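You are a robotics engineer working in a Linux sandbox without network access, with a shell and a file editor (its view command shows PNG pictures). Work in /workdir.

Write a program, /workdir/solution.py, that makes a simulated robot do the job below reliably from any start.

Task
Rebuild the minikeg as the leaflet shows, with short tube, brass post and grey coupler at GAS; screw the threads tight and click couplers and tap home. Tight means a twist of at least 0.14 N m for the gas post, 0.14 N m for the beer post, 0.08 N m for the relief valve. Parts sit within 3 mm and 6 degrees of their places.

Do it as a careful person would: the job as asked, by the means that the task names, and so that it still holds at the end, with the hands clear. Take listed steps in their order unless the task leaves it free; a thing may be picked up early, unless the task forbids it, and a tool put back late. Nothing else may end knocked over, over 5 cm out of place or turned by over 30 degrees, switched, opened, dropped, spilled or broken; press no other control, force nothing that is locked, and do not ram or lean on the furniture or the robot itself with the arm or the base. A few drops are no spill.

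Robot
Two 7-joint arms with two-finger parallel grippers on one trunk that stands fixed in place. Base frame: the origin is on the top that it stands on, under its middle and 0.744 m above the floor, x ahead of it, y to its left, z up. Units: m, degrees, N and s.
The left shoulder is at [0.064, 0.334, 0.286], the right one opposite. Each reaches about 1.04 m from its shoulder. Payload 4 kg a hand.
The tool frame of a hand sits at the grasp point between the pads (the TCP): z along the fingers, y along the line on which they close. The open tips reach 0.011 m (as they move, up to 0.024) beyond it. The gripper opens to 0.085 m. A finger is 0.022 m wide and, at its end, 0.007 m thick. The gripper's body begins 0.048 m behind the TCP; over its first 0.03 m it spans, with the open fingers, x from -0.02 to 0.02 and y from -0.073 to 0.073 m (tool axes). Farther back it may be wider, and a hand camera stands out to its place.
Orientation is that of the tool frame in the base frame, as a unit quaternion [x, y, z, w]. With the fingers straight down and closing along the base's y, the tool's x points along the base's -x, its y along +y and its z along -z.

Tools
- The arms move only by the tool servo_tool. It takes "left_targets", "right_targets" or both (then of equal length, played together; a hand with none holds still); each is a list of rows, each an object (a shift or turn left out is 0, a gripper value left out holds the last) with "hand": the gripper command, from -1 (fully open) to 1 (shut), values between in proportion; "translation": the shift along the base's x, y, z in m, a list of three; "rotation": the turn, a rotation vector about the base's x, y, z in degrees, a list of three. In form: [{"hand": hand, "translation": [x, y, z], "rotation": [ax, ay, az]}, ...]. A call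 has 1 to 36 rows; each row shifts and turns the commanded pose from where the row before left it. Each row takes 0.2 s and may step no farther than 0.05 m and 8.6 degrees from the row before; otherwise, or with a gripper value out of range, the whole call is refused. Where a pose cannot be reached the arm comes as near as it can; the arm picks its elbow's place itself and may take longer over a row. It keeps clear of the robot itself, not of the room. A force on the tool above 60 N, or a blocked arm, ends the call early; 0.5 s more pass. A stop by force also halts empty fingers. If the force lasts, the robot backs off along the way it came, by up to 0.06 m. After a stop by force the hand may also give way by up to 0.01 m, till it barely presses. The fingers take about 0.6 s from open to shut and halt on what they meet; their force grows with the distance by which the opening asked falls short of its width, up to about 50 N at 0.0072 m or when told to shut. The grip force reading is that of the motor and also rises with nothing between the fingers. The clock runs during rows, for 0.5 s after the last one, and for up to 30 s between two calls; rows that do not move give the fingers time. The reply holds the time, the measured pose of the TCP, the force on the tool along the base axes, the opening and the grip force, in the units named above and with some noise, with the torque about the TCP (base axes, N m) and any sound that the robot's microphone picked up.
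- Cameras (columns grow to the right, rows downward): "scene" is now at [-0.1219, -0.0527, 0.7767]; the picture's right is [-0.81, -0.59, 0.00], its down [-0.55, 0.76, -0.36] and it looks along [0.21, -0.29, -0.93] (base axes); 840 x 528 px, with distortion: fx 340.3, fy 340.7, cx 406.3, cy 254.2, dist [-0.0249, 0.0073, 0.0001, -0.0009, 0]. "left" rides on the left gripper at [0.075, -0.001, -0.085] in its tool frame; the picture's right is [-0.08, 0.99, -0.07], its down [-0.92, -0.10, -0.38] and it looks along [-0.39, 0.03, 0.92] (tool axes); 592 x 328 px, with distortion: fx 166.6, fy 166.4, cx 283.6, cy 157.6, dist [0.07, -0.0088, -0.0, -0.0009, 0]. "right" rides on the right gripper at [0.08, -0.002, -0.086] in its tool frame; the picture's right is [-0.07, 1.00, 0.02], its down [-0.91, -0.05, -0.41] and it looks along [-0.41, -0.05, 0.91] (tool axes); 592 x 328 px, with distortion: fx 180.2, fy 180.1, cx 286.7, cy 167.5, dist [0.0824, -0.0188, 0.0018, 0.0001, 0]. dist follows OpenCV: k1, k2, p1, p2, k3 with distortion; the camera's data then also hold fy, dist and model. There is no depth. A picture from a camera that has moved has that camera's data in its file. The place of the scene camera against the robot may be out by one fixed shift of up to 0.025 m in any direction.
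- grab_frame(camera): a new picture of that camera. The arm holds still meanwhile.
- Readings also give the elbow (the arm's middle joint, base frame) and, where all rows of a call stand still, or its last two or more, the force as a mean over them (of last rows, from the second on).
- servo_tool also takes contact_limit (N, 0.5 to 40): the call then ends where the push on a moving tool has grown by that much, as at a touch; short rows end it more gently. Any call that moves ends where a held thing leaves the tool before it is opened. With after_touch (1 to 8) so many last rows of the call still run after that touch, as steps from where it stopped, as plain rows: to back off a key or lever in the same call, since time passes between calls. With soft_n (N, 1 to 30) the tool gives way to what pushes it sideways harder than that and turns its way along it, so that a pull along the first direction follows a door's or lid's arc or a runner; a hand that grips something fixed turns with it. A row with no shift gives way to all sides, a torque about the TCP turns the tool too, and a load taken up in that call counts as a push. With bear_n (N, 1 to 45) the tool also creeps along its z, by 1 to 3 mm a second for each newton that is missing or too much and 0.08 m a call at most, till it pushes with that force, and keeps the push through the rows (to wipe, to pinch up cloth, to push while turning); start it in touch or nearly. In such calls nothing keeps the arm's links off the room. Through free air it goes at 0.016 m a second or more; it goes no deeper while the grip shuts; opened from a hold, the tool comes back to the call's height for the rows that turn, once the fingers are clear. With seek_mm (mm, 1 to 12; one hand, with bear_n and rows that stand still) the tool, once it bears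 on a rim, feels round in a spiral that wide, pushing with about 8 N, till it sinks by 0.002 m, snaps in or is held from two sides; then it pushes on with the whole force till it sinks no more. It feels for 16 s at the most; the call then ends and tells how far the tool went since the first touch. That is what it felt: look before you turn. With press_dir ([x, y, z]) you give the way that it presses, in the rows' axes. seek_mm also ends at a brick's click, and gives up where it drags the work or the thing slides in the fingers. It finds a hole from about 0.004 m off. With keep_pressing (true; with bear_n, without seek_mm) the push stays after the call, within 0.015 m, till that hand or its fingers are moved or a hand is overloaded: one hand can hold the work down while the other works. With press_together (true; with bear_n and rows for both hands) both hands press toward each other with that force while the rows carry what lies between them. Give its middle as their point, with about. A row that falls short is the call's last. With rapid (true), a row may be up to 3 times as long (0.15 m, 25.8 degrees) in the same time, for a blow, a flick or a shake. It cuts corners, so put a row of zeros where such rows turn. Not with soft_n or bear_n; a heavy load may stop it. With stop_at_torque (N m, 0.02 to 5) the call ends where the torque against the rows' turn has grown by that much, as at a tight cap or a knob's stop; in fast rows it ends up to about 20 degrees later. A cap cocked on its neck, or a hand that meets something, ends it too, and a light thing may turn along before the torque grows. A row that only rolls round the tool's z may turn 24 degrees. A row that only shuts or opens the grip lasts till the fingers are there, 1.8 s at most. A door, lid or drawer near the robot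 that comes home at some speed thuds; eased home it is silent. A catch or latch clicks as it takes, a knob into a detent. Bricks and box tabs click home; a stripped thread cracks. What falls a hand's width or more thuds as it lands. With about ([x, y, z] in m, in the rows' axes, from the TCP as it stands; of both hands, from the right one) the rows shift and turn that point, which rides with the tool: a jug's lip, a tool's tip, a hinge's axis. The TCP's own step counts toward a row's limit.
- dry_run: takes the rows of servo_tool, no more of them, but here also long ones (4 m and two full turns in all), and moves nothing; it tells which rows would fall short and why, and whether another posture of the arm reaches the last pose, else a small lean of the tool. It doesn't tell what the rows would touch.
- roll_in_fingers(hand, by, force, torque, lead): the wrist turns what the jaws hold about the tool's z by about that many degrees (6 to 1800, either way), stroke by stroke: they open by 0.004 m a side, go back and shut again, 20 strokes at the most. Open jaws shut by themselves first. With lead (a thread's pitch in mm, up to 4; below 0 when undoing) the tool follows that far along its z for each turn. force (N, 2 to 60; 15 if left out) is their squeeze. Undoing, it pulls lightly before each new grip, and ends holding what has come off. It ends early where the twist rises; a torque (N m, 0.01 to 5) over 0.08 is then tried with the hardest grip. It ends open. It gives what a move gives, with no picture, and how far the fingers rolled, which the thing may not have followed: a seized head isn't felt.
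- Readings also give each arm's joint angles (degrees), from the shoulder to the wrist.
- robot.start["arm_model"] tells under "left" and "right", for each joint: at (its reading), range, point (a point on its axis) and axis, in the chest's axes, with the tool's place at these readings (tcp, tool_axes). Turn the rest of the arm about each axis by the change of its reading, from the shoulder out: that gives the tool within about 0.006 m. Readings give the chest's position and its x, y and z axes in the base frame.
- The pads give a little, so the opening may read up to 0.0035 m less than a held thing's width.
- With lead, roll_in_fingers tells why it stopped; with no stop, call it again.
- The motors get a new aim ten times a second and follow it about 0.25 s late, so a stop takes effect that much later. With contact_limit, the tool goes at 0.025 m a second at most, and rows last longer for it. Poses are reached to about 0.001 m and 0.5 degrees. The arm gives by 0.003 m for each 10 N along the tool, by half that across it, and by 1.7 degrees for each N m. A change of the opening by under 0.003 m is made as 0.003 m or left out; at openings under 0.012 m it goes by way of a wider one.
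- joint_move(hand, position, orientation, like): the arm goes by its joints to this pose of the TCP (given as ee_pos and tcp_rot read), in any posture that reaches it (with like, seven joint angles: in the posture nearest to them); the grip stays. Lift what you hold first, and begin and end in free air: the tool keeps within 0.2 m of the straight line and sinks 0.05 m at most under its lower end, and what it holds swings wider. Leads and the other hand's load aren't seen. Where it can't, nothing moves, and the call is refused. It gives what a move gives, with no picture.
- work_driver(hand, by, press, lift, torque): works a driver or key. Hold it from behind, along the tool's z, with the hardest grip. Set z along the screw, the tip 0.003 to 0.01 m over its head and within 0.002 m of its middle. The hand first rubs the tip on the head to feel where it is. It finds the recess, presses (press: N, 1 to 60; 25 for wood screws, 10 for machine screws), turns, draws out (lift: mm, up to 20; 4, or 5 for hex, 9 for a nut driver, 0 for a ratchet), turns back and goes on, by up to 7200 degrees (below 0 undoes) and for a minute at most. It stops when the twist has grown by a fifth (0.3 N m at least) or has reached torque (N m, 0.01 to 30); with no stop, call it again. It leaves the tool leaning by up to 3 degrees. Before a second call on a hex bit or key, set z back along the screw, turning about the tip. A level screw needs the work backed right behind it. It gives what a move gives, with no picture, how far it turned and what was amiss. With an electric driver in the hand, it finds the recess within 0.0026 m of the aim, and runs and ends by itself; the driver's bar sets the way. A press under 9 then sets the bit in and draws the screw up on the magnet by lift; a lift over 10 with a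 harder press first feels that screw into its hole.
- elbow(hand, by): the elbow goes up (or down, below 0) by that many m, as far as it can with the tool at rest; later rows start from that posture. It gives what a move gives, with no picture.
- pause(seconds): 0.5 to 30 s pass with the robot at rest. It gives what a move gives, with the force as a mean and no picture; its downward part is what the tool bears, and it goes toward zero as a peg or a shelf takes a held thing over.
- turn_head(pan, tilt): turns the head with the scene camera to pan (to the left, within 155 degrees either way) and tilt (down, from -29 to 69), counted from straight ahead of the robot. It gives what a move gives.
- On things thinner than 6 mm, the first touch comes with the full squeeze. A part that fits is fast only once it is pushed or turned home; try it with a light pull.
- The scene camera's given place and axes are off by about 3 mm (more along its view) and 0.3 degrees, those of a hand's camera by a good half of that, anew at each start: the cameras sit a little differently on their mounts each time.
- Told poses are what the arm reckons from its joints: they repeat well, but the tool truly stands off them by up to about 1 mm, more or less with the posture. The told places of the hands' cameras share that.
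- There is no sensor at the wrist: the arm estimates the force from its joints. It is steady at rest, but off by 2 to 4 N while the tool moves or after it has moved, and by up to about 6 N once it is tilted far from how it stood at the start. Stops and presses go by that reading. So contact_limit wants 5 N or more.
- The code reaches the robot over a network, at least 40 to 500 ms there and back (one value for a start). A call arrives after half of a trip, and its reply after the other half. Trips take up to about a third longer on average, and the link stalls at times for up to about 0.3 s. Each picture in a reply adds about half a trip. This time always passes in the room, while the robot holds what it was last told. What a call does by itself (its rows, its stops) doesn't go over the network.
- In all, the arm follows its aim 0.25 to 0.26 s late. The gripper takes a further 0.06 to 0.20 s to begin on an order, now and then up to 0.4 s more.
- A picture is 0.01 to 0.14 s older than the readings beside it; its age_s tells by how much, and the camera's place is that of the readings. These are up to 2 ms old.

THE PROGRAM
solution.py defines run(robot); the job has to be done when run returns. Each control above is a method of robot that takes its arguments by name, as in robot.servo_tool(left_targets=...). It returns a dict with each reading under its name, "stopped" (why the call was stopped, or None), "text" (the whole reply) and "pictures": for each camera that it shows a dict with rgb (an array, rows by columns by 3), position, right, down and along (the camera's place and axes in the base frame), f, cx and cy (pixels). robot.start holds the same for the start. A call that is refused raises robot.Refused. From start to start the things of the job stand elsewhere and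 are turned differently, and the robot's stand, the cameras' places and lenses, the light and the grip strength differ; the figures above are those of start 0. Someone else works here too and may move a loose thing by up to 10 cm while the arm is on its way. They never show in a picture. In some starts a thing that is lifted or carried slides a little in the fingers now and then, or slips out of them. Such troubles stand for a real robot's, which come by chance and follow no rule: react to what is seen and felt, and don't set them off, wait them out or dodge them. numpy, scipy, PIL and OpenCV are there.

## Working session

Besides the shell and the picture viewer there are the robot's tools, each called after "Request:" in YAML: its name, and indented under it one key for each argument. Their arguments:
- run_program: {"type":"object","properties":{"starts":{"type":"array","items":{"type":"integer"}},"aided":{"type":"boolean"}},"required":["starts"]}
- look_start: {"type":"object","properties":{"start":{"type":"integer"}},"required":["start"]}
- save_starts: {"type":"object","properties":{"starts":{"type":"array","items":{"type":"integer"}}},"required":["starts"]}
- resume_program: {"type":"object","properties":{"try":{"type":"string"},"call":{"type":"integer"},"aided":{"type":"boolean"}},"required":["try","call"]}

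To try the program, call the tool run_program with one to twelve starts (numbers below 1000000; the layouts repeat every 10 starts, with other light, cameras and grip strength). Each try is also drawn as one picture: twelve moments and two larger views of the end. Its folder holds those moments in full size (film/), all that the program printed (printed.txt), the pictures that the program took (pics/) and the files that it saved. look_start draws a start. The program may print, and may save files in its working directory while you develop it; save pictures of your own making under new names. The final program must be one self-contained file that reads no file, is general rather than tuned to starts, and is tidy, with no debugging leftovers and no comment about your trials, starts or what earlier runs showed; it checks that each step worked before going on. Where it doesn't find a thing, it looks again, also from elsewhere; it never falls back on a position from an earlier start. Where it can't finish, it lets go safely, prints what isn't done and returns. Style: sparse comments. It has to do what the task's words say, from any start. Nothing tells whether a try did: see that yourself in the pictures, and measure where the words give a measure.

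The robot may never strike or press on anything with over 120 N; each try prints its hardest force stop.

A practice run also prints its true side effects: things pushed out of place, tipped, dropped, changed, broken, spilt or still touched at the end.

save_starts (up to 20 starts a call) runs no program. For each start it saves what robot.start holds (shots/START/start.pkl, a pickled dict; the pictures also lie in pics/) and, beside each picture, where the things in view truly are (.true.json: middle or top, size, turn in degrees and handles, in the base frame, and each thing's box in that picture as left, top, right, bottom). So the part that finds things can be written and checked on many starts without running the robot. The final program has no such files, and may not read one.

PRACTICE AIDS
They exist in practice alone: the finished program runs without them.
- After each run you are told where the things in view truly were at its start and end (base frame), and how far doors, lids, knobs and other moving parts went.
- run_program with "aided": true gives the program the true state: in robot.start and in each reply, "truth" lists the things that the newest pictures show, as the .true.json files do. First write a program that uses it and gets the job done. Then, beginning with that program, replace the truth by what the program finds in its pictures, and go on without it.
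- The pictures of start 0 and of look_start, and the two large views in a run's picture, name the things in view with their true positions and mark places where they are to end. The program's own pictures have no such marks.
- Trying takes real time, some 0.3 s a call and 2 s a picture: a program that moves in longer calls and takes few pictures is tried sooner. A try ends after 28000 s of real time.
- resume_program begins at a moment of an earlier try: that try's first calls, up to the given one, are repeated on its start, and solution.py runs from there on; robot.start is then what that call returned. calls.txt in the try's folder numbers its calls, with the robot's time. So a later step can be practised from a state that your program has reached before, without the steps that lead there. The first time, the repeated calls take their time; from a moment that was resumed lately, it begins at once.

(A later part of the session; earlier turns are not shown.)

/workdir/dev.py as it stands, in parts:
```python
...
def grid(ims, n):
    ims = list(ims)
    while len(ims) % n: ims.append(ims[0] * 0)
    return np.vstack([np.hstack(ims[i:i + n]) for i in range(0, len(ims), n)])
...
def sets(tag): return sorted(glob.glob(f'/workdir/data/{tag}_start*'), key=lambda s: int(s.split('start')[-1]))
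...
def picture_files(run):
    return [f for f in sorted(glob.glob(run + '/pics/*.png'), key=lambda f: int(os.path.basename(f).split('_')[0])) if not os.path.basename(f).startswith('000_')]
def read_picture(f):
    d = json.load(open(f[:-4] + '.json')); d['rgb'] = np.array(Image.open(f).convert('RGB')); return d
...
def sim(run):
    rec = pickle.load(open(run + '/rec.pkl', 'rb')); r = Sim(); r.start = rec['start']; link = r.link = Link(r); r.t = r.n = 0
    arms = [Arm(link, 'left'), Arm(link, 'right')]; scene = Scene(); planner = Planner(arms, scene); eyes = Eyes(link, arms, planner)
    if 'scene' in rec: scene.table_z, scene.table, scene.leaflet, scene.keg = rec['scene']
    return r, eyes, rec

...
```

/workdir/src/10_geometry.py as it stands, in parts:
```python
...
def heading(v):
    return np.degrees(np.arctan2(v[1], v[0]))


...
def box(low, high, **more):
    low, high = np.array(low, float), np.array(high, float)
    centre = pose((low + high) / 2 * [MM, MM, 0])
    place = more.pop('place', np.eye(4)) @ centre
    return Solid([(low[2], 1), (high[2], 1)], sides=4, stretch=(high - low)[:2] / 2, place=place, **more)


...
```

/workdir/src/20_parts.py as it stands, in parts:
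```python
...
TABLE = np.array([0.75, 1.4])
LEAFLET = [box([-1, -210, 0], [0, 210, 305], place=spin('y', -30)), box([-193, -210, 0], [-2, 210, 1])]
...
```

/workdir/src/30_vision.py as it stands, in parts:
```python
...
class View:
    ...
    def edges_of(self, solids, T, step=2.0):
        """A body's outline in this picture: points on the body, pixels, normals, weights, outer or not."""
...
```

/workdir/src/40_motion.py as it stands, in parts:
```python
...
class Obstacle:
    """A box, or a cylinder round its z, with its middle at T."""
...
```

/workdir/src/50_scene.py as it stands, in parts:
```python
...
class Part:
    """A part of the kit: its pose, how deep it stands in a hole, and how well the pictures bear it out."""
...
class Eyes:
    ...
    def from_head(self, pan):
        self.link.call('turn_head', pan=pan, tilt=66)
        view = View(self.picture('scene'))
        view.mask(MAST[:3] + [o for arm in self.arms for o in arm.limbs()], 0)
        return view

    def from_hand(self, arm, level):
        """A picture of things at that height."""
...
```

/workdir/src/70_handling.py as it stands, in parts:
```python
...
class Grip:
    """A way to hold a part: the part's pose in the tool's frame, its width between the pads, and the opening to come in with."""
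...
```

Request:
run_program:
  starts: [40,42,44,46,48]
  aided: true

```text
start 40: the program ran to its end; ended at 1205 s after 668 calls; force stops 0; side effects: none; picture: runs/018_start40/film.png
truly, at the start (base frame, m): party minikeg middle [0.229, -0.302, 0.074], turned 93.0 degrees; short dip tube middle [0.399, -0.039, 0.018], turned 142.0 degrees; poppet middle [0.22, -0.729, 0.017], turned -68.0 degrees; long dip tube middle [0.104, -0.127, 0.064], turned 119.0 degrees; poppet middle [0.143, -0.079, 0.05], turned -162.0 degrees; gas post middle [0.285, -0.021, 0.009], turned 136.0 degrees; gas coupler middle [0.333, -0.595, 0.009], turned -132.0 degrees; beer post middle [0.362, -0.512, 0.009], turned 157.0 degrees; beer coupler middle [0.286, -0.472, 0.012], turned 132.0 degrees; relief valve middle [0.358, -0.386, 0.006], turned -67.0 degrees; keg tap middle [0.198, -0.043, 0.058], turned 51.0 degrees; high oak block middle [0.143, -0.079, 0.016], turned 51.0 degrees; low oak block middle [0.177, -0.631, 0.006], turned 54.0 degrees
truly, at the end (base frame, m): party minikeg middle [0.23, -0.302, 0.074], turned 93.0 degrees; short dip tube middle [0.232, -0.36, 0.13], turned 130.0 degrees; poppet middle [0.227, -0.244, 0.166], turned -16.0 degrees; long dip tube middle [0.227, -0.244, 0.089], turned 175.0 degrees; poppet middle [0.233, -0.36, 0.166], turned 145.0 degrees; gas post middle [0.34, 0.242, 0.02], turned -29.0 degrees; gas coupler middle [0.333, -0.595, 0.009], turned -132.0 degrees; beer post middle [0.362, -0.512, 0.009], turned 157.0 degrees; beer coupler middle [0.286, -0.472, 0.012], turned 132.0 degrees; relief valve middle [0.262, -0.3, 0.156], turned -94.0 degrees; keg tap middle [0.197, -0.043, 0.058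], turned 51.0 degrees; low oak block middle [0.177, -0.631, 0.006], turned 54.0 degrees; leaflet middle [-0.113, -0.64, 0.129], turned 85.0 degrees
', 'gas post [340.6 241.5  20.4] tilt 0 share 0.65 true-mine [ 0.4 -0.5 -0.4] tilt 0/0']
      take_stock -> []
  pick t=1078 n=584 pic=100 gas post right slant 0 open 40 q [ 64.  60.   0.  60.   0.  60. -34.]
    confirm t=1084 n=586 pic=100 
      confirm -> moved [-0.1  0.2  0. ] true-mine [ 0.5 -0.7 -0.4] tilt 0/0
the gas post is not in the hand
  recover t=1100 n=598 pic=101 
  search t=1101 n=599 pic=101 ['gas post']
    take_stock t=1106 n=603 pic=103 ['gas post']
      examine t=1106 n=603 pic=103 [340.7 239.4  -3.4] 0.000
        examine -> ['beer post [ 362.9 -512.1    9.3] tilt 90 share 0.58 true-mine [-0.9  0.1 -0.3] tilt 90/90', 'gas post [340.5 241.8  20.3] tilt 0 share 0.65 true-mine [ 0.5 -0.8 -0.3] tilt 0/0']
      take_stock -> []
  pick t=1112 n=607 pic=105 gas post right slant 0 open 40 q [ 64.  60.   0.  60.   0.  60. -33.]
    confirm t=1118 n=609 pic=105 
      confirm -> moved [ 0.1 -0.1  0. ] true-mine [ 0.4 -0.7 -0.3] tilt 0/0
the gas post is not in the hand
  recover t=1133 n=621 pic=106 
  search t=1134 n=622 pic=106 ['gas post']
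    take_stock t=1138 n=626 pic=108 ['gas post']
      examine t=1138 n=626 pic=108 [340.7 239.4  -3.4] 0.000
        examine -> ['beer post [ 362.9 -512.1    9.3] tilt 90 share 0.58 true-mine [-0.9  0.1 -0.3] tilt 90/90', 'gas post [339.9 242.6  20.7] tilt 0 share 0.68 true-mine [ 0.1 -0.6 -0.7] tilt 0/0']
      take_stock -> []
  pick t=1144 n=630 pic=110 gas post right slant 0 open 40 q [ 64.  60.   0.  60.   0.  60. -32.]
    confirm t=1151 n=632 pic=110 
      confirm -> moved [-0.3  0.4  0. ] true-mine [ 0.4 -1.  -0.7] tilt 0/0
the gas post is not in the hand
  recover t=1165 n=644 pic=111 
  search t=1166 n=645 pic=111 ['gas post']
    take_stock t=1171 n=649 pic=113 ['gas post']
      examine t=1171 n=649 pic=113 [340.7 239.4  -3.4] 0.000
        examine -> ['beer post [ 362.9 -512.1    9.3] tilt 90 share 0.58 true-mine [-0.9  0.1 -0.3] tilt 90/90', 'gas post [339.6 242.8  20.5] tilt 0 share 0.66 true-mine [ 0.4 -0.8 -0.5] tilt 0/0']
      take_stock -> []
  pick t=1177 n=653 pic=115 gas post right slant 0 open 40 q [ 64.  60.   0.  60.   0.  60. -32.]
    confirm t=1183 n=655 pic=115 
      confirm -> moved [0.1 0.2 0. ] true-mine [ 0.3 -0.9 -0.5] tilt 0/0
the gas post is not in the hand
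  recover t=1195 n=664 pic=116 
Stopped: the gas post could not be fitted. Not fitted: gas post (GAS), beer post (BEER), gas coupler (GAS), beer coupler (BEER), tap (BEER)
END t=1205 calls 668 pics 116 cpu 113

start 42: the program ran to its end; ended at 1421 s after 646 calls; force stops 0; side effects: none; picture: runs/018_start42/film.png
truly, at the start (base frame, m): party minikeg middle [0.292, -0.299, 0.073], turned 107.0 degrees; short dip tube middle [0.278, -0.547, 0.018], turned -153.0 degrees; poppet middle [0.222, -0.738, 0.016], turned -128.0 degrees; long dip tube middle [0.192, -0.117, 0.063], turned 99.0 degrees; poppet middle [0.162, -0.062, 0.049], turned -154.0 degrees; gas post middle [0.308, -0.474, 0.009], turned 142.0 degrees; gas coupler middle [0.354, -0.558, 0.008], turned -134.0 degrees; beer post middle [0.311, -0.028, 0.009], turned -65.0 degrees; beer coupler middle [0.303, 0.054, 0.011], turned 33.0 degrees; keg tap middle [0.15, 0.002, 0.057], turned 119.0 degrees; low oak block middle [0.148, -0.623, 0.026], turned 59.0 degrees
truly, at the end (base frame, m): party minikeg middle [0.293, -0.298, 0.073], turned 107.0 degrees; short dip tube middle [0.31, -0.354, 0.13], turned -99.0 degrees; poppet middle [0.222, -0.738, 0.016], turned -128.0 degrees; long dip tube middle [0.192, -0.117, 0.063], turned 99.0 degrees; poppet middle [0.162, -0.062, 0.049], turned -154.0 degrees; gas post middle [0.308, -0.474, 0.009], turned 142.0 degrees; gas coupler middle [0.354, -0.558, 0.008], turned -134.0 degrees; beer post middle [0.311, -0.028, 0.009], turned -65.0 degrees; beer coupler middle [0.303, 0.054, 0.011], turned 33.0 degrees; relief valve middle [0.324, -0.289, 0.155], turned -80.0 degrees; keg tap middle [0.15, 0.002, 0.057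], turned 119.0 degrees; low oak block middle [0.148, -0.623, 0.026], turned 59.0 degrees; leaflet middle [-0.075, -0.602, 0.128], turned 94.0 degrees
confirm t=1202 n=530 pic=128 
      confirm -> moved [ 0. -0. -0.] true-mine [ 0.2 -0.  -0.4] tilt 0/0
      load truth relief valve pic 130 open 19.6 true-mine [0.2 0.3 0.3] tilt 0/0
      sight_load -> [0.2 0.  0.2] [-0.   0.4 -0. ] 0.76 69
  fit t=1214 n=543 pic=130 
      load truth relief valve pic 131 open 19.6 true-mine [ 0.3  0.6 -0.2] tilt 0/0
      sight_load -> [0.2 0.  0.3] [-0.   0.6 -0. ] 0.59 77
      sight_keg -> [ 0.3 -0.1 -0. ] [0.  0.  0.1] 0.63 271
   peck [0. 0. 0.] 149.7772814704349
   rests 149.7771363338069
    screw t=1229 n=559 pic=131 
      [560 roll_in_fingers] fingers rolled: 120.0 | sum 120.0 q7 -20 open 29.0 at [ 323.  -289.4  181.6] F [-0.6 -0.2  0.8]
      [608 roll_in_fingers] fingers rolled: 87.0 | stopped: the twist at the wrist rose to the torque asked for | sum 1407.0 q7 8 open 29.0 at [ 323.9 -289.   178.6] F [-1.4 -0.2  0.7]
   home 146.27822497143174
    fit -> true-mine [ 1.   0.7 -1. ] tilt 0/0
install t=1379 n=611 pic=132 short tube GAS
  pick t=1379 n=611 pic=132 short tube right slant 0 open 30 q [-68.  31. -30. 130.  35.  27.  33.]
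    confirm t=1386 n=614 pic=132 
      confirm -> moved [ 0.7 -0.1 -0. ] true-mine [-0.3  0.4  0.2] tilt 0/0
      load truth short tube pic 134 open 16.1 true-mine [ 0.2 -0.2 -0. ] tilt 0/0
      sight_load -> [-1.2  0.  -0.1] [ 0.  -1.3 -0. ] 0.69 85
  fit t=1397 n=625 pic=134 
      load truth short tube pic 135 open 16.1 true-mine [ 0.  -0.3 -0. ] tilt 1/0
      sight_load -> [-1.5  0.  -0.3] [ 0.  -1.4 -0.1] 0.65 87
      sight_keg -> [0.5 0.4 0. ] [0.  0.  0.1] 0.69 396
   peck [0. 0. 0.] 148.26116677767766
   rests 115.46116677767765
   home 115.46116677767765
    fit -> true-mine [ 0.8  0.5 -0. ] tilt 0/0
install t=1414 n=642 pic=136 long tube BEER
no way to pick up the long tube
  recover t=1414 n=642 pic=136 
no way to pick up the long tube
  recover t=1415 n=643 pic=136 
no way to pick up the long tube
  recover t=1416 n=644 pic=136 
no way to pick up the long tube
  recover t=1416 n=644 pic=136 
no way to pick up the long tube
  recover t=1416 n=644 pic=136 
no way to pick up the long tube
  recover t=1416 n=644 pic=136 
no way to pick up the long tube
  recover t=1416 n=644 pic=136 
no way to pick up the long tube
  recover t=1416 n=644 pic=136 
Stopped: the long tube could not be fitted. Not fitted: long tube (BEER), poppet (GAS), poppet (BEER), gas post (GAS), beer post (BEER), gas coupler (GAS), beer coupler (BEER), tap (BEER)
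END t=1421 calls 646 pics 136 cpu 236

start 44: the program ran to its end; ended at 11998 s after 4222 calls; force stops 1, the hardest at 82 N; side effects: none; picture: runs/018_start44/film.png
truly, at the start (base frame, m): party minikeg middle [0.276, -0.274, 0.073], turned -146.0 degrees; short dip tube middle [0.043, -0.439, 0.018], turned 72.0 degrees; poppet middle [0.407, -0.655, 0.016], turned 46.0 degrees; long dip tube middle [0.223, -0.08, 0.063], turned -140.0 degrees; poppet middle [0.214, -0.019, 0.049], turned -127.0 degrees; gas post middle [0.334, -0.049, 0.009], turned 22.0 degrees; gas coupler middle [0.288, -0.459, 0.009], turned -175.0 degrees; beer post middle [0.403, -0.465, 0.009], turned -64.0 degrees; beer coupler middle [0.182, 0.114, 0.011], turned 117.0 degrees; relief valve middle [0.441, -0.543, 0.006], turned -101.0 degrees; keg tap middle [0.225, 0.045, 0.057], turned 99.0 degrees; low oak block middle [0.212, -0.61, 0.006], turned 147.0 degrees
truly, at the end (base frame, m): party minikeg middle [0.276, -0.274, 0.073], turned -146.0 degrees; short dip tube middle [0.043, -0.439, 0.018], turned 72.0 degrees; poppet middle [0.407, -0.655, 0.016], turned 46.0 degrees; long dip tube middle [0.223, -0.081, 0.063], turned -140.0 degrees; poppet middle [0.214, -0.019, 0.049], turned -132.0 degrees; gas post middle [0.334, -0.049, 0.009], turned 22.0 degrees; gas coupler middle [0.288, -0.459, 0.009], turned -175.0 degrees; beer post middle [0.403, -0.465, 0.009], turned -64.0 degrees; beer coupler middle [0.182, 0.114, 0.011], turned 117.0 degrees; relief valve middle [0.441, -0.543, 0.006], turned -101.0 degrees; keg tap middle [0.225, 0.045, 0.057], turned 99.0 degrees; low oak block middle [0.212, -0.61, 0.006], turned 147.0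 degrees
18 n=3786 pic=900 [ 189.2 -344.4   -4. ] 0.000
        examine -> []
      examine t=10754 n=3797 pic=904 [ 180.2 -110.4   -4. ] 0.000
        examine -> []
      examine t=10820 n=3816 pic=908 [ 288.2 -377.4   -4. ] 0.000
        examine -> []
      examine t=10863 n=3829 pic=912 [ 441.2 -155.4   -4. ] 0.000
        examine -> []
      examine t=10900 n=3840 pic=916 [ 312.2 -173.4   -4. ] 0.000
        examine -> []
      examine t=10926 n=3847 pic=919 [ 288.2 -167.4   -4. ] 0.000
        examine -> []
      examine t=10953 n=3856 pic=923 [ 120.2 -266.4   -4. ] 0.000
        examine -> []
      examine t=11026 n=3879 pic=927 [ 234.2 -374.4   -4. ] 0.000
        examine -> []
      examine t=11054 n=3888 pic=931 [ 369.2 -227.4   -4. ] 0.000
        examine -> []
      examine t=11082 n=3897 pic=935 [ -32.8 -365.4   -4. ] 0.000
        examine -> []
      examine t=11107 n=3906 pic=937 [ 378.2 -293.4   -4. ] 0.000
        examine -> []
      examine t=11144 n=3918 pic=941 [ 234.2 -179.4   -4. ] 0.000
        examine -> []
      take_stock -> ['relief valve']
    take_stock t=11407 n=4027 pic=968 ['relief valve']
      examine t=11407 n=4027 pic=968 [ 39.2 534.6  -4. ] 0.000
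        examine -> []
      examine t=11438 n=4039 pic=970 [165.2 438.6  -4. ] 0.000
        examine -> []
      examine t=11493 n=4055 pic=974 [ 18.2 405.6  -4. ] 0.000
        examine -> []
      examine t=11540 n=4070 pic=978 [123.2 399.6  -4. ] 0.000
        examine -> []
      examine t=11568 n=4080 pic=982 [324.2 456.6  -4. ] 0.000
        examine -> []
      examine t=11605 n=4091 pic=986 [-275.8    3.6   -4. ] 0.000
      examine t=11655 n=4107 pic=988 [-290.8  225.6   -4. ] 0.000
      examine t=11686 n=4117 pic=990 [-275.8  -53.4   -4. ] 0.000
      examine t=11731 n=4134 pic=992 [183.2 546.6  -4. ] 0.000
        examine -> []
      examine t=11760 n=4144 pic=994 [-299.8  300.6   -4. ] 0.000
      examine t=11809 n=4160 pic=996 [-284.8   81.6   -4. ] 0.000
      examine t=11857 n=4177 pic=998 [-302.8  396.6   -4. ] 0.000
      examine t=11902 n=4193 pic=1000 [ 174.2 -119.4   -4. ] 0.000
        examine -> []
      take_stock -> ['relief valve']
the relief valve is not in sight
  recover t=11976 n=4217 pic=1004 
Stopped: the relief valve could not be fitted. Not fitted: relief valve (lid), short tube (GAS), long tube (BEER), poppet (GAS), poppet (BEER), gas post (GAS), beer post (BEER), gas coupler (GAS), beer coupler (BEER), tap (BEER)
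END t=11998 calls 4222 pics 1004 cpu 2649

start 46: the program ran to its end; ended at 485 s after 222 calls; force stops 0; side effects: none; picture: runs/018_start46/film.png
truly, at the start (base frame, m): party minikeg middle [0.236, -0.266, 0.073], turned 98.0 degrees; short dip tube middle [0.326, -0.634, 0.017], turned 37.0 degrees; poppet middle [0.448, -0.34, 0.016], turned -17.0 degrees; long dip tube middle [0.171, -0.073, 0.063], turned 169.0 degrees; poppet middle [0.207, -0.022, 0.049], turned -140.0 degrees; gas post middle [0.329, -0.144, 0.008], turned -35.0 degrees; gas coupler middle [0.337, -0.425, 0.008], turned 16.0 degrees; beer post middle [0.418, 0.005, 0.008], turned -36.0 degrees; beer coupler middle [0.368, -0.556, 0.011], turned 72.0 degrees; relief valve middle [0.364, -0.503, 0.005], turned -27.0 degrees; keg tap middle [0.259, 0.017, 0.057], turned 55.0 degrees; low oak block middle [0.254, -0.574, 0.005], turned 87.0 degrees
truly, at the end (base frame, m): party minikeg middle [0.236, -0.266, 0.073], turned 98.0 degrees; short dip tube middle [0.326, -0.634, 0.017], turned 37.0 degrees; poppet middle [0.448, -0.34, 0.016], turned -17.0 degrees; long dip tube middle [0.171, -0.073, 0.063], turned 169.0 degrees; poppet middle [0.207, -0.022, 0.049], turned -140.0 degrees; gas post middle [0.329, -0.144, 0.008], turned -35.0 degrees; gas coupler middle [0.337, -0.425, 0.008], turned 16.0 degrees; beer post middle [0.418, 0.005, 0.008], turned -36.0 degrees; beer coupler middle [0.368, -0.556, 0.011], turned 72.0 degrees; relief valve middle [0.256, -0.728, 0.005], turned -103.0 degrees; keg tap middle [0.259, 0.017, 0.057], turned 55.0 degrees; low oak block middle [0.254, -0.574, 0.005], turned 87.0 degrees; leaflet middle [-0.052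, -0.628, 0.128], turned 90.0 degrees
333 n=146 pic=37 [ 445.3 -337.3   -4.2] 0.000
    examine -> ['poppet [ 447.9 -339.4   16.1] tilt 0 share 0.60 true-mine [ 0.1 -0.6 -0.1] tilt 0/0']
  examine t=352 n=152 pic=39 [ 346.3 -418.3   -4.2] 0.000
    examine -> ['gas coupler [ 327.2 -425.9   11.4] tilt 94 share 0.61 true-mine [ 0.7  0.5 -0.7] tilt 93/94']
  examine t=368 n=158 pic=41 [ 364.3 -499.3   -4.2] 0.000
    examine -> ['relief valve [ 365.  -502.7    5.7] tilt 90 share 0.72 true-mine [-1.  -0.3 -0.7] tilt 90/90']
  examine t=380 n=162 pic=43 [ 373.3 -538.3   -4.2] 0.000
    examine -> ['beer coupler [ 368.5 -555.6   10.5] tilt 94 share 0.62 true-mine [-0.5 -0.4  0.5] tilt 94/94']
  examine t=391 n=166 pic=45 [ 325.3 -640.3   -4.2] 0.000
    examine -> ['short tube [ 326.1 -634.3   17.9] tilt 0 share 0.74 true-mine [-0.1  0.3 -0.9] tilt 0/0']
  take_stock -> []
install t=405 n=171 pic=47 relief valve lid
  pick t=405 n=171 pic=47 relief valve right slant 90 open 34 q [-30.  35.   0. 125.  -0.  19.   2.]
    confirm t=416 n=173 pic=47 
      confirm -> moved [ 0.3  0.2 -0. ] true-mine [-1.2 -0.5 -0.7] tilt 90/90
      load truth relief valve pic 49 open 20.1 true-mine [-0.2 -0.3  1.8] tilt 90/90
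      sight_load -> [0.3 0.  0.5] [-0.1  0.   0. ] 0.49 113
  set_down t=426 n=183 pic=49 
      load truth relief valve pic 50 open 20.1 true-mine [-0.3  0.7  0. ] tilt 90/90
      sight_load -> [-0.1  0.   0.2] [-0.1  0.4  0. ] 0.53 113
    examine t=442 n=196 pic=50 [ 348.  -755.2   -4.2] 0.000
      examine -> ['relief valve [ 350.  -753.1    5.1] tilt 90 share 0.62 true-mine [-1.   0.1 -0.1] tilt 90/90']
  pick t=446 n=200 pic=52 relief valve right slant 60 open 34 q [-75.  47. -30. 126. 133.  29.  50.]
    confirm t=458 n=204 pic=52 
      confirm -> moved [-0.4 -0.6 -0. ] true-mine [-0.6  0.6 -0.1] tilt 90/90
      load truth relief valve pic 54 open 19.8 true-mine [-0.5 -0.4 -0.5] tilt 90/90
      sight_load -> [-0.8  0.  -0.7] [ 0.  -0.9 -0. ] 0.76 78
  set_down t=470 n=216 pic=54 
      [220 joint_move] heard: thud | stopped (right hand): the held thing left the tool; the commanded pose is now the measured one
the right arm was stopped: stopped (right hand): the held thing left the tool; the commanded pose is now the measured one
  recover t=481 n=220 pic=54 
Stopped: load. Not fitted: relief valve (lid), short tube (GAS), long tube (BEER), poppet (GAS), poppet (BEER), gas post (GAS), beer post (BEER), gas coupler (GAS), beer coupler (BEER), tap (BEER)
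END t=485 calls 222 pics 54 cpu 98

start 48: the program ran to its end; ended at 2353 s after 1060 calls; force stops 0; side effects: none; picture: runs/018_start48/film.png
truly, at the start (base frame, m): party minikeg middle [0.29, -0.29, 0.075], turned -22.0 degrees; short dip tube middle [0.194, -0.517, 0.019], turned 28.0 degrees; poppet middle [0.336, -0.583, 0.018], turned 178.0 degrees; long dip tube middle [0.226, -0.065, 0.065], turned -52.0 degrees; poppet middle [0.223, -0.003, 0.051], turned 152.0 degrees; gas post middle [0.465, -0.489, 0.01], turned -64.0 degrees; gas coupler middle [0.392, -0.602, 0.01], turned 79.0 degrees; beer post middle [0.373, -0.003, 0.01], turned -40.0 degrees; beer coupler middle [0.354, 0.113, 0.013], turned -35.0 degrees; relief valve middle [0.465, -0.605, 0.007], turned -47.0 degrees; keg tap middle [0.239, 0.06, 0.059], turned 94.0 degrees; low oak block middle [0.26, -0.588, 0.007], turned 85.0 degrees
truly, at the end (base frame, m): party minikeg middle [0.29, -0.291, 0.075], turned -22.0 degrees; short dip tube middle [0.236, -0.268, 0.131], turned 102.0 degrees; poppet middle [0.344, -0.313, 0.167], turned -110.0 degrees; long dip tube middle [0.344, -0.313, 0.09], turned -120.0 degrees; poppet middle [0.236, -0.268, 0.167], turned 135.0 degrees; gas post middle [0.379, 0.282, 0.021], turned 60.0 degrees; gas coupler middle [0.392, -0.602, 0.01], turned 79.0 degrees; beer post middle [0.373, -0.003, 0.01], turned -40.0 degrees; beer coupler middle [0.415, 0.096, 0.013], turned -153.0 degrees; relief valve middle [0.278, -0.32, 0.157], turned -46.0 degrees; keg tap middle [0.239, 0.06, 0.059], turned 94.0 degrees; leaflet middle [0.05, -0.617, 0.13], turned 94.0 degrees; low oak block middle [0.26, -0.588, 0.007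], turned 85.0 degrees
ost [380.  282.2  21.9] tilt 0 share 0.60 true-mine [ 0.  -0.2 -0.9] tilt 0/0']
      take_stock -> []
  pick t=2217 n=974 pic=207 gas post right slant 0 open 40 q [ 62.  69.   0.  40.   0.  72. 116.]
    confirm t=2226 n=976 pic=207 
      confirm -> moved [ 0.2 -0.4 -0. ] true-mine [-0.2  0.2 -0.9] tilt 0/0
the gas post is not in the hand
  recover t=2239 n=988 pic=208 
  search t=2240 n=989 pic=208 ['gas post']
    take_stock t=2248 n=995 pic=211 ['gas post']
      examine t=2248 n=995 pic=211 [385.7 282.1  -2.3] 0.000
        examine -> ['beer post [373.3  -4.   10.3] tilt 90 share 0.54 true-mine [-0.3  1.  -0.3] tilt 90/90', 'gas post [379.9 282.4  21.8] tilt 0 share 0.66 true-mine [-0.9 -0.4 -0.8] tilt 0/0']
      take_stock -> []
  pick t=2254 n=999 pic=213 gas post right slant 0 open 40 q [ 62.  69.   0.  39.   0.  72. 118.]
    confirm t=2263 n=1001 pic=213 
      confirm -> moved [ 0.1 -0.5 -0. ] true-mine [-1.   0.1 -0.8] tilt 0/0
the gas post is not in the hand
  recover t=2274 n=1010 pic=214 
  search t=2276 n=1011 pic=214 ['gas post']
    take_stock t=2282 n=1017 pic=217 ['gas post']
      examine t=2282 n=1017 pic=217 [385.7 282.1  -2.3] 0.000
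        examine -> ['beer post [373.3  -4.   10.3] tilt 90 share 0.54 true-mine [-0.3  1.  -0.3] tilt 90/90', 'gas post [380.  282.4  21.1] tilt 0 share 0.66 true-mine [-1.  -0.4 -0.1] tilt 0/0']
      take_stock -> []
  pick t=2288 n=1021 pic=219 gas post right slant 0 open 40 q [ 62.  69.   0.  39.   0.  72. 119.]
    confirm t=2297 n=1023 pic=219 
      confirm -> moved [ 0.2 -0.6 -0. ] true-mine [-1.2  0.2 -0.1] tilt 0/0
the gas post is not in the hand
  recover t=2310 n=1035 pic=220 
  search t=2312 n=1036 pic=220 ['gas post']
    take_stock t=2318 n=1042 pic=223 ['gas post']
      examine t=2318 n=1042 pic=223 [385.7 282.1  -2.3] 0.000
        examine -> ['beer post [373.3  -4.   10.3] tilt 90 share 0.54 true-mine [-0.3  1.  -0.3] tilt 90/90', 'gas post [379.9 281.8  21.7] tilt 0 share 0.66 true-mine [-0.9  0.2 -0.7] tilt 0/0']
      take_stock -> []
  pick t=2324 n=1046 pic=225 gas post right slant 0 open 40 q [ 62.  69.   0.  40.   0.  71. 118.]
    confirm t=2334 n=1048 pic=225 
      confirm -> moved [ 0.1 -0.3 -0. ] true-mine [-1.   0.4 -0.7] tilt 0/0
the gas post is not in the hand
  recover t=2344 n=1056 pic=226 
Stopped: the gas post could not be fitted. Not fitted: gas post (GAS), beer post (BEER), gas coupler (GAS), beer coupler (BEER), tap (BEER)
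END t=2353 calls 1060 pics 226 cpu 459
```

```bash
cd /workdir; df -h . | tail -1; du -sh runs/018_*; grep -n -A14 "install.*gas post" runs/018_start40/printed.txt | cut -c1-220 | head -30; head -c 5000 runs/018_start42/printed.txt
```

```text
/dev/vda        252G  2.9G   79G   4% /
39M	runs/018_start40
40M	runs/018_start42
229M	runs/018_start44
23M	runs/018_start46
63M	runs/018_start48
124:install t=907 n=471 pic=76 gas post GAS
125-  pick t=907 n=471 pic=76 gas post right slant 60 open 44 q [ 75.  46.   0. 110.  37.  46.  30.]
126-    confirm t=914 n=474 pic=76 
127-      confirm -> moved [-1.2  0.1 -0. ] true-mine [ 1.2 -1.3 -0.7] tilt 90/90
128-      load truth gas post pic 78 open 30.0 true-mine [-0.7  0.4  1.8] tilt 90/90
129-      sight_load -> [0.7 0.  0.4] [ 0.1  0.1 -0.1] 0.67 195
130-  set_down t=926 n=485 pic=78 
131-      load truth gas post pic 79 open 30.0 true-mine [-1.1 -0.1  2. ] tilt 1/0
132-      sight_load -> [0.8 0.  0.6] [-0.1  0.4  0.1] 0.66 197
133-    examine t=948 n=499 pic=79 [342.5 240.5  -3.4] 0.000
134-      examine -> ['beer post [ 362.9 -512.1    9.3] tilt 90 share 0.58 true-mine [-0.9  0.1 -0.3] tilt 90/90', 'gas post [340.4 240.9  20.4] tilt 0 share 0.72 true-mine [ 0.6  0.1 -0.4] tilt 0/0']
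135-  pick t=959 n=505 pic=81 gas post right slant 0 open 40 q [64. 60.  0. 60.  0. 60. 86.]
136-    confirm t=964 n=507 pic=81 
137-      confirm -> moved [-0.   0.3 -0. ] true-mine [ 0.6 -0.2 -0.4] tilt 0/0
138-the gas post is not in the hand
calibrate t=15 n=10 pic=3 
    touch_boss -> -4.0 seen -4.0
  calibrate -> [ 292.4 -299.    -4. ] 106.9 true [0.292, -0.299] -0.004 107.0 [ 3.2 -0.3 -1.7] [0.1 0.1 0. ] [-0.7  1.4  0.3] [ 0.   0.  -0.1]
take_stock t=194 n=96 pic=23 ['relief valve', 'short tube', 'long tube', 'poppet', 'poppet', 'gas post', 'beer post', 'gas coupler', 'beer coupler', 'tap']
  examine t=194 n=96 pic=23 [132.6  -8.   35.5] 0.036
    examine -> ['tap [132.4  -8.2  57. ] tilt 0 share 0.59 true-mine [0.4 0.  0. ] tilt 0/0 yaw -2']
  examine t=220 n=103 pic=25 [317.8  64.6  -4. ] 0.000
    examine -> ['beer coupler [303.4  54.   11.3] tilt 94 share 0.62 true-mine [-0.4 -0.  -0.3] tilt 94/94']
  examine t=227 n=108 pic=27 [302.8 -10.4  -4. ] 0.000
    examine -> ['beer post [311.  -28.3   8.9] tilt 90 share 0.39 true-mine [-0.   0.3  0.1] tilt 90/90']
  examine t=236 n=113 pic=29 [ 146.8 -460.4   -4. ] 0.000
    examine -> ['relief valve [ 143.  -459.3    6. ] tilt 90 share 0.58 true-mine [ 0.  -0.7 -0. ] tilt 90/90']
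  examine t=256 n=120 pic=31 [ 299.8 -466.4   -4. ] 0.000
    examine -> ['beer post [311.  -28.3   8.9] tilt 90 share 0.39 true-mine [-0.   0.3  0.1] tilt 90/90', 'gas post [ 307.4 -474.3    8.7] tilt 90 share 0.65 true-mine [0.6 0.3 0.3] tilt 90/90']
  examine t=265 n=125 pic=33 [ 353.8 -538.4   -4. ] 0.000
    examine -> ['gas coupler [ 361.7 -552.6   11.7] tilt 94 share 0.63 true-mine [-0.1 -0.4 -1. ] tilt 93/94']
  examine t=273 n=130 pic=35 [ 224.8 -733.4   -4. ] 0.000
    examine -> ['poppet [ 222.2 -738.3   16.5] tilt 0 share 0.41 true-mine [-0.2  0.3 -0.5] tilt 0/0']
  examine t=297 n=139 pic=39 [ 275.8 -550.4   -4. ] 0.000
    examine -> ['short tube [ 277.6 -547.3   17.8] tilt 0 share 0.75 true-mine [0.4 0.3 0.2] tilt 0/0']
  examine t=308 n=144 pic=41 [-69.2 100.6  -4. ] 0.000
    examine -> []
  examine t=328 n=154 pic=43 [ -30.2 -379.4   -4. ] 0.000
  examine t=342 n=159 pic=43 [ 212.8 -175.4   -4. ] 0.000
    examine -> []
  examine t=356 n=166 pic=45 [ 161.8 -154.4   -4. ] 0.000
    examine -> []
  examine t=395 n=181 pic=49 [  71.8 -739.4   -4. ] 0.000
    examine -> []
  examine t=417 n=189 pic=51 [170.8  16.6  -4. ] 0.000
    examine -> ['long tube [164.7 -10.2   2.1] tilt 88 share 0.53 true-mine [  27.3 -106.8   60.9] tilt 0/88']
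  examine t=433 n=196 pic=53 [ -21.2 -460.4   -4. ] 0.000
  examine t=433 n=196 pic=53 [ 128.8 -376.4   -4. ] 0.000
    examine -> []
  examine t=474 n=213 pic=57 [ 206.8 -529.4   -4. ] 0.000
    examine -> []
  examine t=511 n=225 pic=60 [74.8 -7.4 -4. ] 0.000
    examine -> []
  take_stock -> ['poppet']
install t=559 n=243 pic=64 relief valve lid
  search t=559 n=243 pic=64 ['poppet']
    take_stock t=593 n=259 pic=68 ['poppet']
      examine t=593 n=259 pic=68 [227.8  -1.4  -4. ] 0.000
        examine -> []
      examine t=600 n=264 pic=70 [140.8  76.6  -4. ] 0.000
        examine -> []
      examine t=622 n=270 pic=72 [176.8  46.6  -4. ] 0.000
        examine -> []
      examine t=642 n=276 pic=74 [ 269.8 -460.4   -4. ] 0.000
        examine -> []
      examine t=689 n=289 pic=78 [ 251.8 -118.4   -4. ] 0.000
        examine -> []
      examine t=717 n=298 pic=80 [ 395.8 -286.4   -4. ] 0.000
        examine -> []
      examine t=753 n=311 pic=84 [ 368.8 -211.4   -4. ] 0.000
        examine -> []
      examine t=783 n=320 pic=88 [83.8 28.6 -4. ] 0.000
      take_stock -> ['poppet']
    take_stock t=1034 n=433 pic=114 ['poppet']
      examine t=1034 n=433 pic=114 [162.5 -62.4  35.5] 0.036
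        examine -> ['poppet [162.4 -62.7  48.5] tilt 0 share 0.66 true-mine [-0.4  0.7  0.5] tilt 0/0']
      examine t=1053 n=441 pic=116 [-273.2  -34.4   -4. ] 0.000
      take_stock -> []
  pick t=1099 n=462 pic=118 relief valve right slant 70 open 34 q [ -35.   38.   30.  141.  -33.   30. -141.]
    confirm t=1117 n=468 pic=118 
      confirm -> moved [-0. -0. -0.] true-mine [ 0.1 -0.7 -0. ] tilt 90/90
      load truth relief valve pic 120 open 19.9 true-mine [-0.6  0.1 -0.8] tilt 90/90
      sight_load -> [-0.1  0.   0.2] [-0.  -0.3 -0. ] 0.55 115
  set_down t=1129 n=481 pic=120 
      load truth relief valve pic 121 open 19.9 true-mine [ 0.1 -0.3 -0.1] tilt 90/90
      sight_load -> [-0.1  0.   0.1] [ 0.1 -0.3  0. ] 0.64 113
    examine t=1142 n=491 pic=121 [ 310.6 -681.    -4. ] 0.000
      examine -> ['relief valve [ 312.5 -683.     5.5] tilt 90 share 0.68 true-mine [ 0.5 -0.   0.5] tilt 90/90']
  pick t=1149 n=495 pic=123 relief valve right slant 60 open 34 q [-33.  48.   0. 103.  39.  48.  38.]
    confirm t=1158 n=498 pic=123 
      confirm -> moved [-0.9 -1.   0. ] true-mine [1.5 1.  0.5] tilt 90/90
      load truth relief valve pic 125 open 19.6 true-mine [ 1.5 -0.4 -1. ] tilt 90/90
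      sight_load -> [-0.1  0.   0.2] [ 0.   0.2 -0. ] 0.82 69
  set_down t=1170 n=511 pic=125 
      load truth relief valve pic 126 open 19.6 true-mine [0.8 0.4 0.1] tilt 0/0
      sight_load -> [0.2 0.  0.3] [-0.   0.5  0. ] 0.80 68
    examine t=1187 n=522 pic=126 [315.5 169.3  -4. ] 0.000
   
```

```bash
cd /workdir && head -c 4200 runs/018_start44/printed.txt; grep -n -B3 -A3 "stopped" runs/018_start44/printed.txt | cut -c1-300 | head -30
```

```text
calibrate t=17 n=10 pic=3 
    touch_boss -> -4.0 seen -3.8
  calibrate -> [ 276.1 -273.7   -4. ] -146.2 true [0.276, -0.274] -0.004 -146.0 [-0.7 -0.2  1.9] [-0.  0. -0.] [ 0.2  1.9 -3. ] [-0.1 -0.   0. ]
take_stock t=210 n=95 pic=22 ['relief valve', 'short tube', 'long tube', 'poppet', 'poppet', 'gas post', 'beer post', 'gas coupler', 'beer coupler', 'tap']
  examine t=210 n=95 pic=22 [223.8 -80.4  35.6] 0.036
    examine -> ['long tube [223.4 -80.1  63.2] tilt 0 share 0.66 true-mine [-0.4  0.1 -0.2] tilt 0/0']
  examine t=238 n=103 pic=24 [205.2  42.2  35.6] 0.036
    examine -> ['tap [204.9  41.9  57.3] tilt 0 share 0.63 true-mine [ 0.3  0.5 -0.3] tilt 0/0 yaw 2']
  examine t=245 n=108 pic=26 [192.2 102.6  -4. ] 0.000
    examine -> ['beer coupler [181.7 114.4  11.3] tilt 94 share 0.76 true-mine [ 0.3 -0.4 -0.3] tilt 94/94']
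  examine t=254 n=114 pic=28 [153.2  -5.4  -4. ] 0.000
    examine -> []
  examine t=291 n=126 pic=30 [345.2 -44.4  -4. ] 0.000
    examine -> ['gas post [333.8 -49.1   9.1] tilt 90 share 0.70 true-mine [ 0.2  0.1 -0.1] tilt 90/90']
  examine t=306 n=131 pic=32 [ 177.2 -104.4   -4. ] 0.000
    examine -> []
  examine t=356 n=146 pic=36 [  36.2 -437.4   -4. ] 0.000
    examine -> ['short tube [  43.2 -439.7   18. ] tilt 0 share 0.73 true-mine [-0.2  0.7 -0. ] tilt 0/0']
  examine t=386 n=155 pic=38 [ 294.2 -443.4   -4. ] 0.000
    examine -> ['gas coupler [ 297.1 -460.9   11.6] tilt 94 share 0.74 true-mine [-0.1  0.6  0.2] tilt 93/94']
  examine t=399 n=161 pic=40 [ 390.2 -443.4   -4. ] 0.000
    examine -> ['gas post [333.8 -49.1   9.1] tilt 90 share 0.70 true-mine [ 0.2  0.1 -0.1] tilt 90/90', 'beer post [ 402.8 -465.8    9.1] tilt 90 share 0.60 true-mine [ 0.2  0.8 -0.1] tilt 90/90']
  examine t=413 n=167 pic=42 [-110.8 -467.4   -4. ] 0.000
      [170 joint_move] stopped (right hand): the force on the tool passed its limit at 82 N (the readings are from after the stop); the commanded pose is now the measured one
    examine -> []
  examine t=443 n=176 pic=45 [-248.8 -455.4   -4. ] 0.000
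  examine t=495 n=194 pic=47 [249.2  54.6  -4. ] 0.000
    examine -> []
  examine t=531 n=206 pic=50 [-257.8 -377.4   -4. ] 0.000
  examine t=579 n=222 pic=52 [  0.2 -74.4  -4. ] 0.000
  examine t=622 n=239 pic=55 [63.2 27.6 -4. ] 0.000
    examine -> []
  examine t=666 n=255 pic=59 [  -8.8 -281.4   -4. ] 0.000
    examine -> []
  examine t=744 n=283 pic=63 [-254.8 -299.4   -4. ] 0.000
  examine t=791 n=300 pic=65 [-257.8 -254.4   -4. ] 0.000
  examine t=828 n=314 pic=67 [ 129.2 -287.4   -4. ] 0.000
    examine -> []
  examine t=849 n=322 pic=69 [-47.8 -56.4  -4. ] 0.000
    examine -> []
  examine t=869 n=330 pic=71 [ 126.2 -380.4   -4. ] 0.000
    examine -> []
  take_stock -> ['relief valve', 'poppet', 'poppet']
install t=888 n=338 pic=73 relief valve lid
  search t=888 n=338 pic=73 ['relief valve', 'poppet', 'poppet']
    take_stock t=908 n=348 pic=77 ['relief valve', 'poppet', 'poppet']
      examine t=908 n=348 pic=77 [ 129.2 -383.4   -4. ] 0.000
        examine -> []
      examine t=941 n=362 pic=81 [  81.2 -398.4   -4. ] 0.000
        examine -> []
      examine t=977 n=376 pic=85 [ 438.2 -104.4   -4. ] 0.000
        examine -> []
      examine t=1012 n=386 pic=89 [ 129.2 -299.4   -4. ] 0.000
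        examine -> []
      examine t=1070 n=405 pic=93 [ 363.2 -335.4   -4. ] 0.000
        examine -> []
      examine t=1102 n=416 pic=97 [ 447.2 -281.4   -4. ] 0.000
        examine -> []
      examine t=1118 n=422 pic=99 [ 456.2 -401.4   -4. ] 0.000
        examine -> []
      examine t=1154 n=432 pic=103 [ 345.2 -197.4   -4. ] 0.000
        examine -> []
      examine t=1193 n=441 pic=107 [ 453.2 -365.4   -4. ] 0.000
        examine -> []
      examine t=1228 n=451 pic=111 [ 441.2 -188.4   -4. ] 0.000
        examine -> []
      examine t=1278 n=462 pic=115 [ 195.2 -347.4   -4. ] 0.000
        examine -> []
      examine t=1314 n=472 pic=119 [432.2  12.6  -4. ] 0.000
        examine -> []
      examine t=1339 n=481 pic=122 [ 183.2 -113.4   -4. ] 0.000
        examine -> []
      examine t=1386 n=496 pic=126 [ 171.2 -287.4   -4. ] 0.000
        examine -> []
      examine t=1411 n=504 pic=128 [ 207.2 -197.4   -4.21-  examine t=399 n=161 pic=40 [ 390.2 -443.4   -4. ] 0.000
22-    examine -> ['gas post [333.8 -49.1   9.1] tilt 90 share 0.70 true-mine [ 0.2  0.1 -0.1] tilt 90/90', 'beer post [ 402.8 -465.8    9.1] tilt 90 share 0.60 true-mine [ 0.2  0.8 -0.1] tilt 90/90']
23-  examine t=413 n=167 pic=42 [-110.8 -467.4   -4. ] 0.000
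24:      [170 joint_move] stopped (right hand): the force on the tool passed its limit at 82 N (the readings are from after the stop); the commanded pose is now the measured one
25-    examine -> []
26-  examine t=443 n=176 pic=45 [-248.8 -455.4   -4. ] 0.000
27-  examine t=495 n=194 pic=47 [249.2  54.6  -4. ] 0.000
```

```bash
cd /workdir && for n in 40 42 46 48; do cp -r runs/018_start$n data/; done; mkdir -p data/018_start44/pics; cp runs/018_start44/{rec.pkl,printed.txt} data/018_start44/; (cd runs/018_start44/pics; ls | sort -n | head -160 | xargs -I{} cp {} /workdir/data/018_start44/pics/); ls data/018_start44/pics | head -12; cat >> dev.py <<'EOF'

class Replay:
    """pictures of a run logged by src/log.py"""
    def __init__(self, run):
        self.run = run; self.r, self.eyes, self.rec = sim(run); self.scene = self.eyes.scene; self.files = picture_files(run); self.pics = self.rec['pics'][:len(self.files)]
    def state(self, i):
        p, sc, e = self.pics[i], self.scene, self.eyes
        e.link.readings.update(p['read']); sc.table_z, sc.table, sc.leaflet, sc.keg = p['scene']; sc.blocks = [Obstacle(*b) for b in p['blocks']]
        sc.loose = [Part(*q) for q in p['loose']]; sc.fitted = [Part(*q) for q in p['fitted']]
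        for a in e.arms: a.camera_fix = p['fix'][a.name]; a.load = p['load'][a.name] and Grip(**p['load'][a.name])
        return p
    def view(self, i, level=None, fix_from=None):
        p = self.state(i); e = self.eyes; e.picture = lambda c: read_picture(self.files[i])
        if fix_from is not None:
            for a in e.arms: a.camera_fix = self.pics[fix_from]['fix'][a.name]
        if p['camera'] == 'scene':
            self.r.turn_head = lambda **k: {}; v = e.from_head(0)
        else: v = e.from_hand(e.arms[p['camera'] == 'right'], self.scene.table_z if level is None else level)
        v.p = p; return v
    def find(self, tag): return [i for i, p in enumerate(self.pics) if p['tag'].endswith(tag)]
EOF
cat > t22.py <<'EOF'
from dev import *
np.set_printoptions(precision=3)
for run in sets('018'):
    R = Replay(run); p = R.state(30); sc = R.scene
    ref = sim('data/016_start3' + run[-1])[1].scene
    print(run[-2:], 'table', sc.table[:3, 3], round(heading(sc.table[:3, 0]), 1), ref.table[:3, 3], round(heading(ref.table[:3, 0]), 1), 'leaflet', sc.leaflet[:3, 3], round(heading(sc.leaflet[:3, 0])), ref.leaflet[:3, 3], round(heading(ref.leaflet[:3, 0])))
R = Replay('data/018_start44'); V = [R.view(i) for i in range(3)]; R.state(30); sc = R.scene; ref = sim('data/016_start34')[1].scene
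tb = [box([*-TABLE * 500, -0.1], [*TABLE * 500, 0])]
ims = []
for v in V:
    im = np.ascontiguousarray((255 * (v.rgb[:, :, ::-1] / 255) ** .7).astype(np.uint8))
    for solids, T, c in ((tb, sc.table, (0, 0, 255)), (LEAFLET, sc.leaflet, (0, 0, 255)), (tb, ref.table, (0, 255, 0)), (LEAFLET, ref.leaflet, (0, 255, 0))):
        for u in v.edges_of(solids, T, 4)[1]: cv2.circle(im, tuple(np.round(u).astype(int)), 1, c, -1)
    ims.append(im)
cv2.imwrite('v/a.png', grid(ims, 2))
EOF
python3 t22.py
```

```text
000_left.json
000_left.png
000_right.json
000_right.png
000_scene.json
000_scene.png
008_scene.json
008_scene.png
010_scene.json
010_scene.png
012_scene.json
012_scene.png
40 table [ 0.076 -0.302 -0.004] -1.8 [ 0.076 -0.3   -0.004] -1.6 leaflet [-0.016 -0.648 -0.004] -5 [-0.017 -0.648 -0.004] -5
42 table [ 0.077 -0.311 -0.004] 1.4 [ 0.077 -0.311 -0.005] 1.2 leaflet [ 0.023 -0.595 -0.004] 4 [ 0.021 -0.595 -0.004] 4
44 table [ 0.059  0.222 -0.004] 3.3 [ 0.091 -0.314 -0.005] 3.6 leaflet [-0.142  0.786 -0.004] 3 [ 0.066 -0.693 -0.005] -3
46 table [ 0.135 -0.299 -0.004] -1.6 [ 0.136 -0.299 -0.002] -1.4 leaflet [ 0.046 -0.629 -0.004] 0 [ 0.045 -0.628 -0.002] 0
48 table [ 0.151 -0.301 -0.003] 2.0 [ 0.152 -0.3   -0.003] 2.1 leaflet [ 0.149 -0.61  -0.003] 4 [ 0.146 -0.61  -0.002] 4
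```

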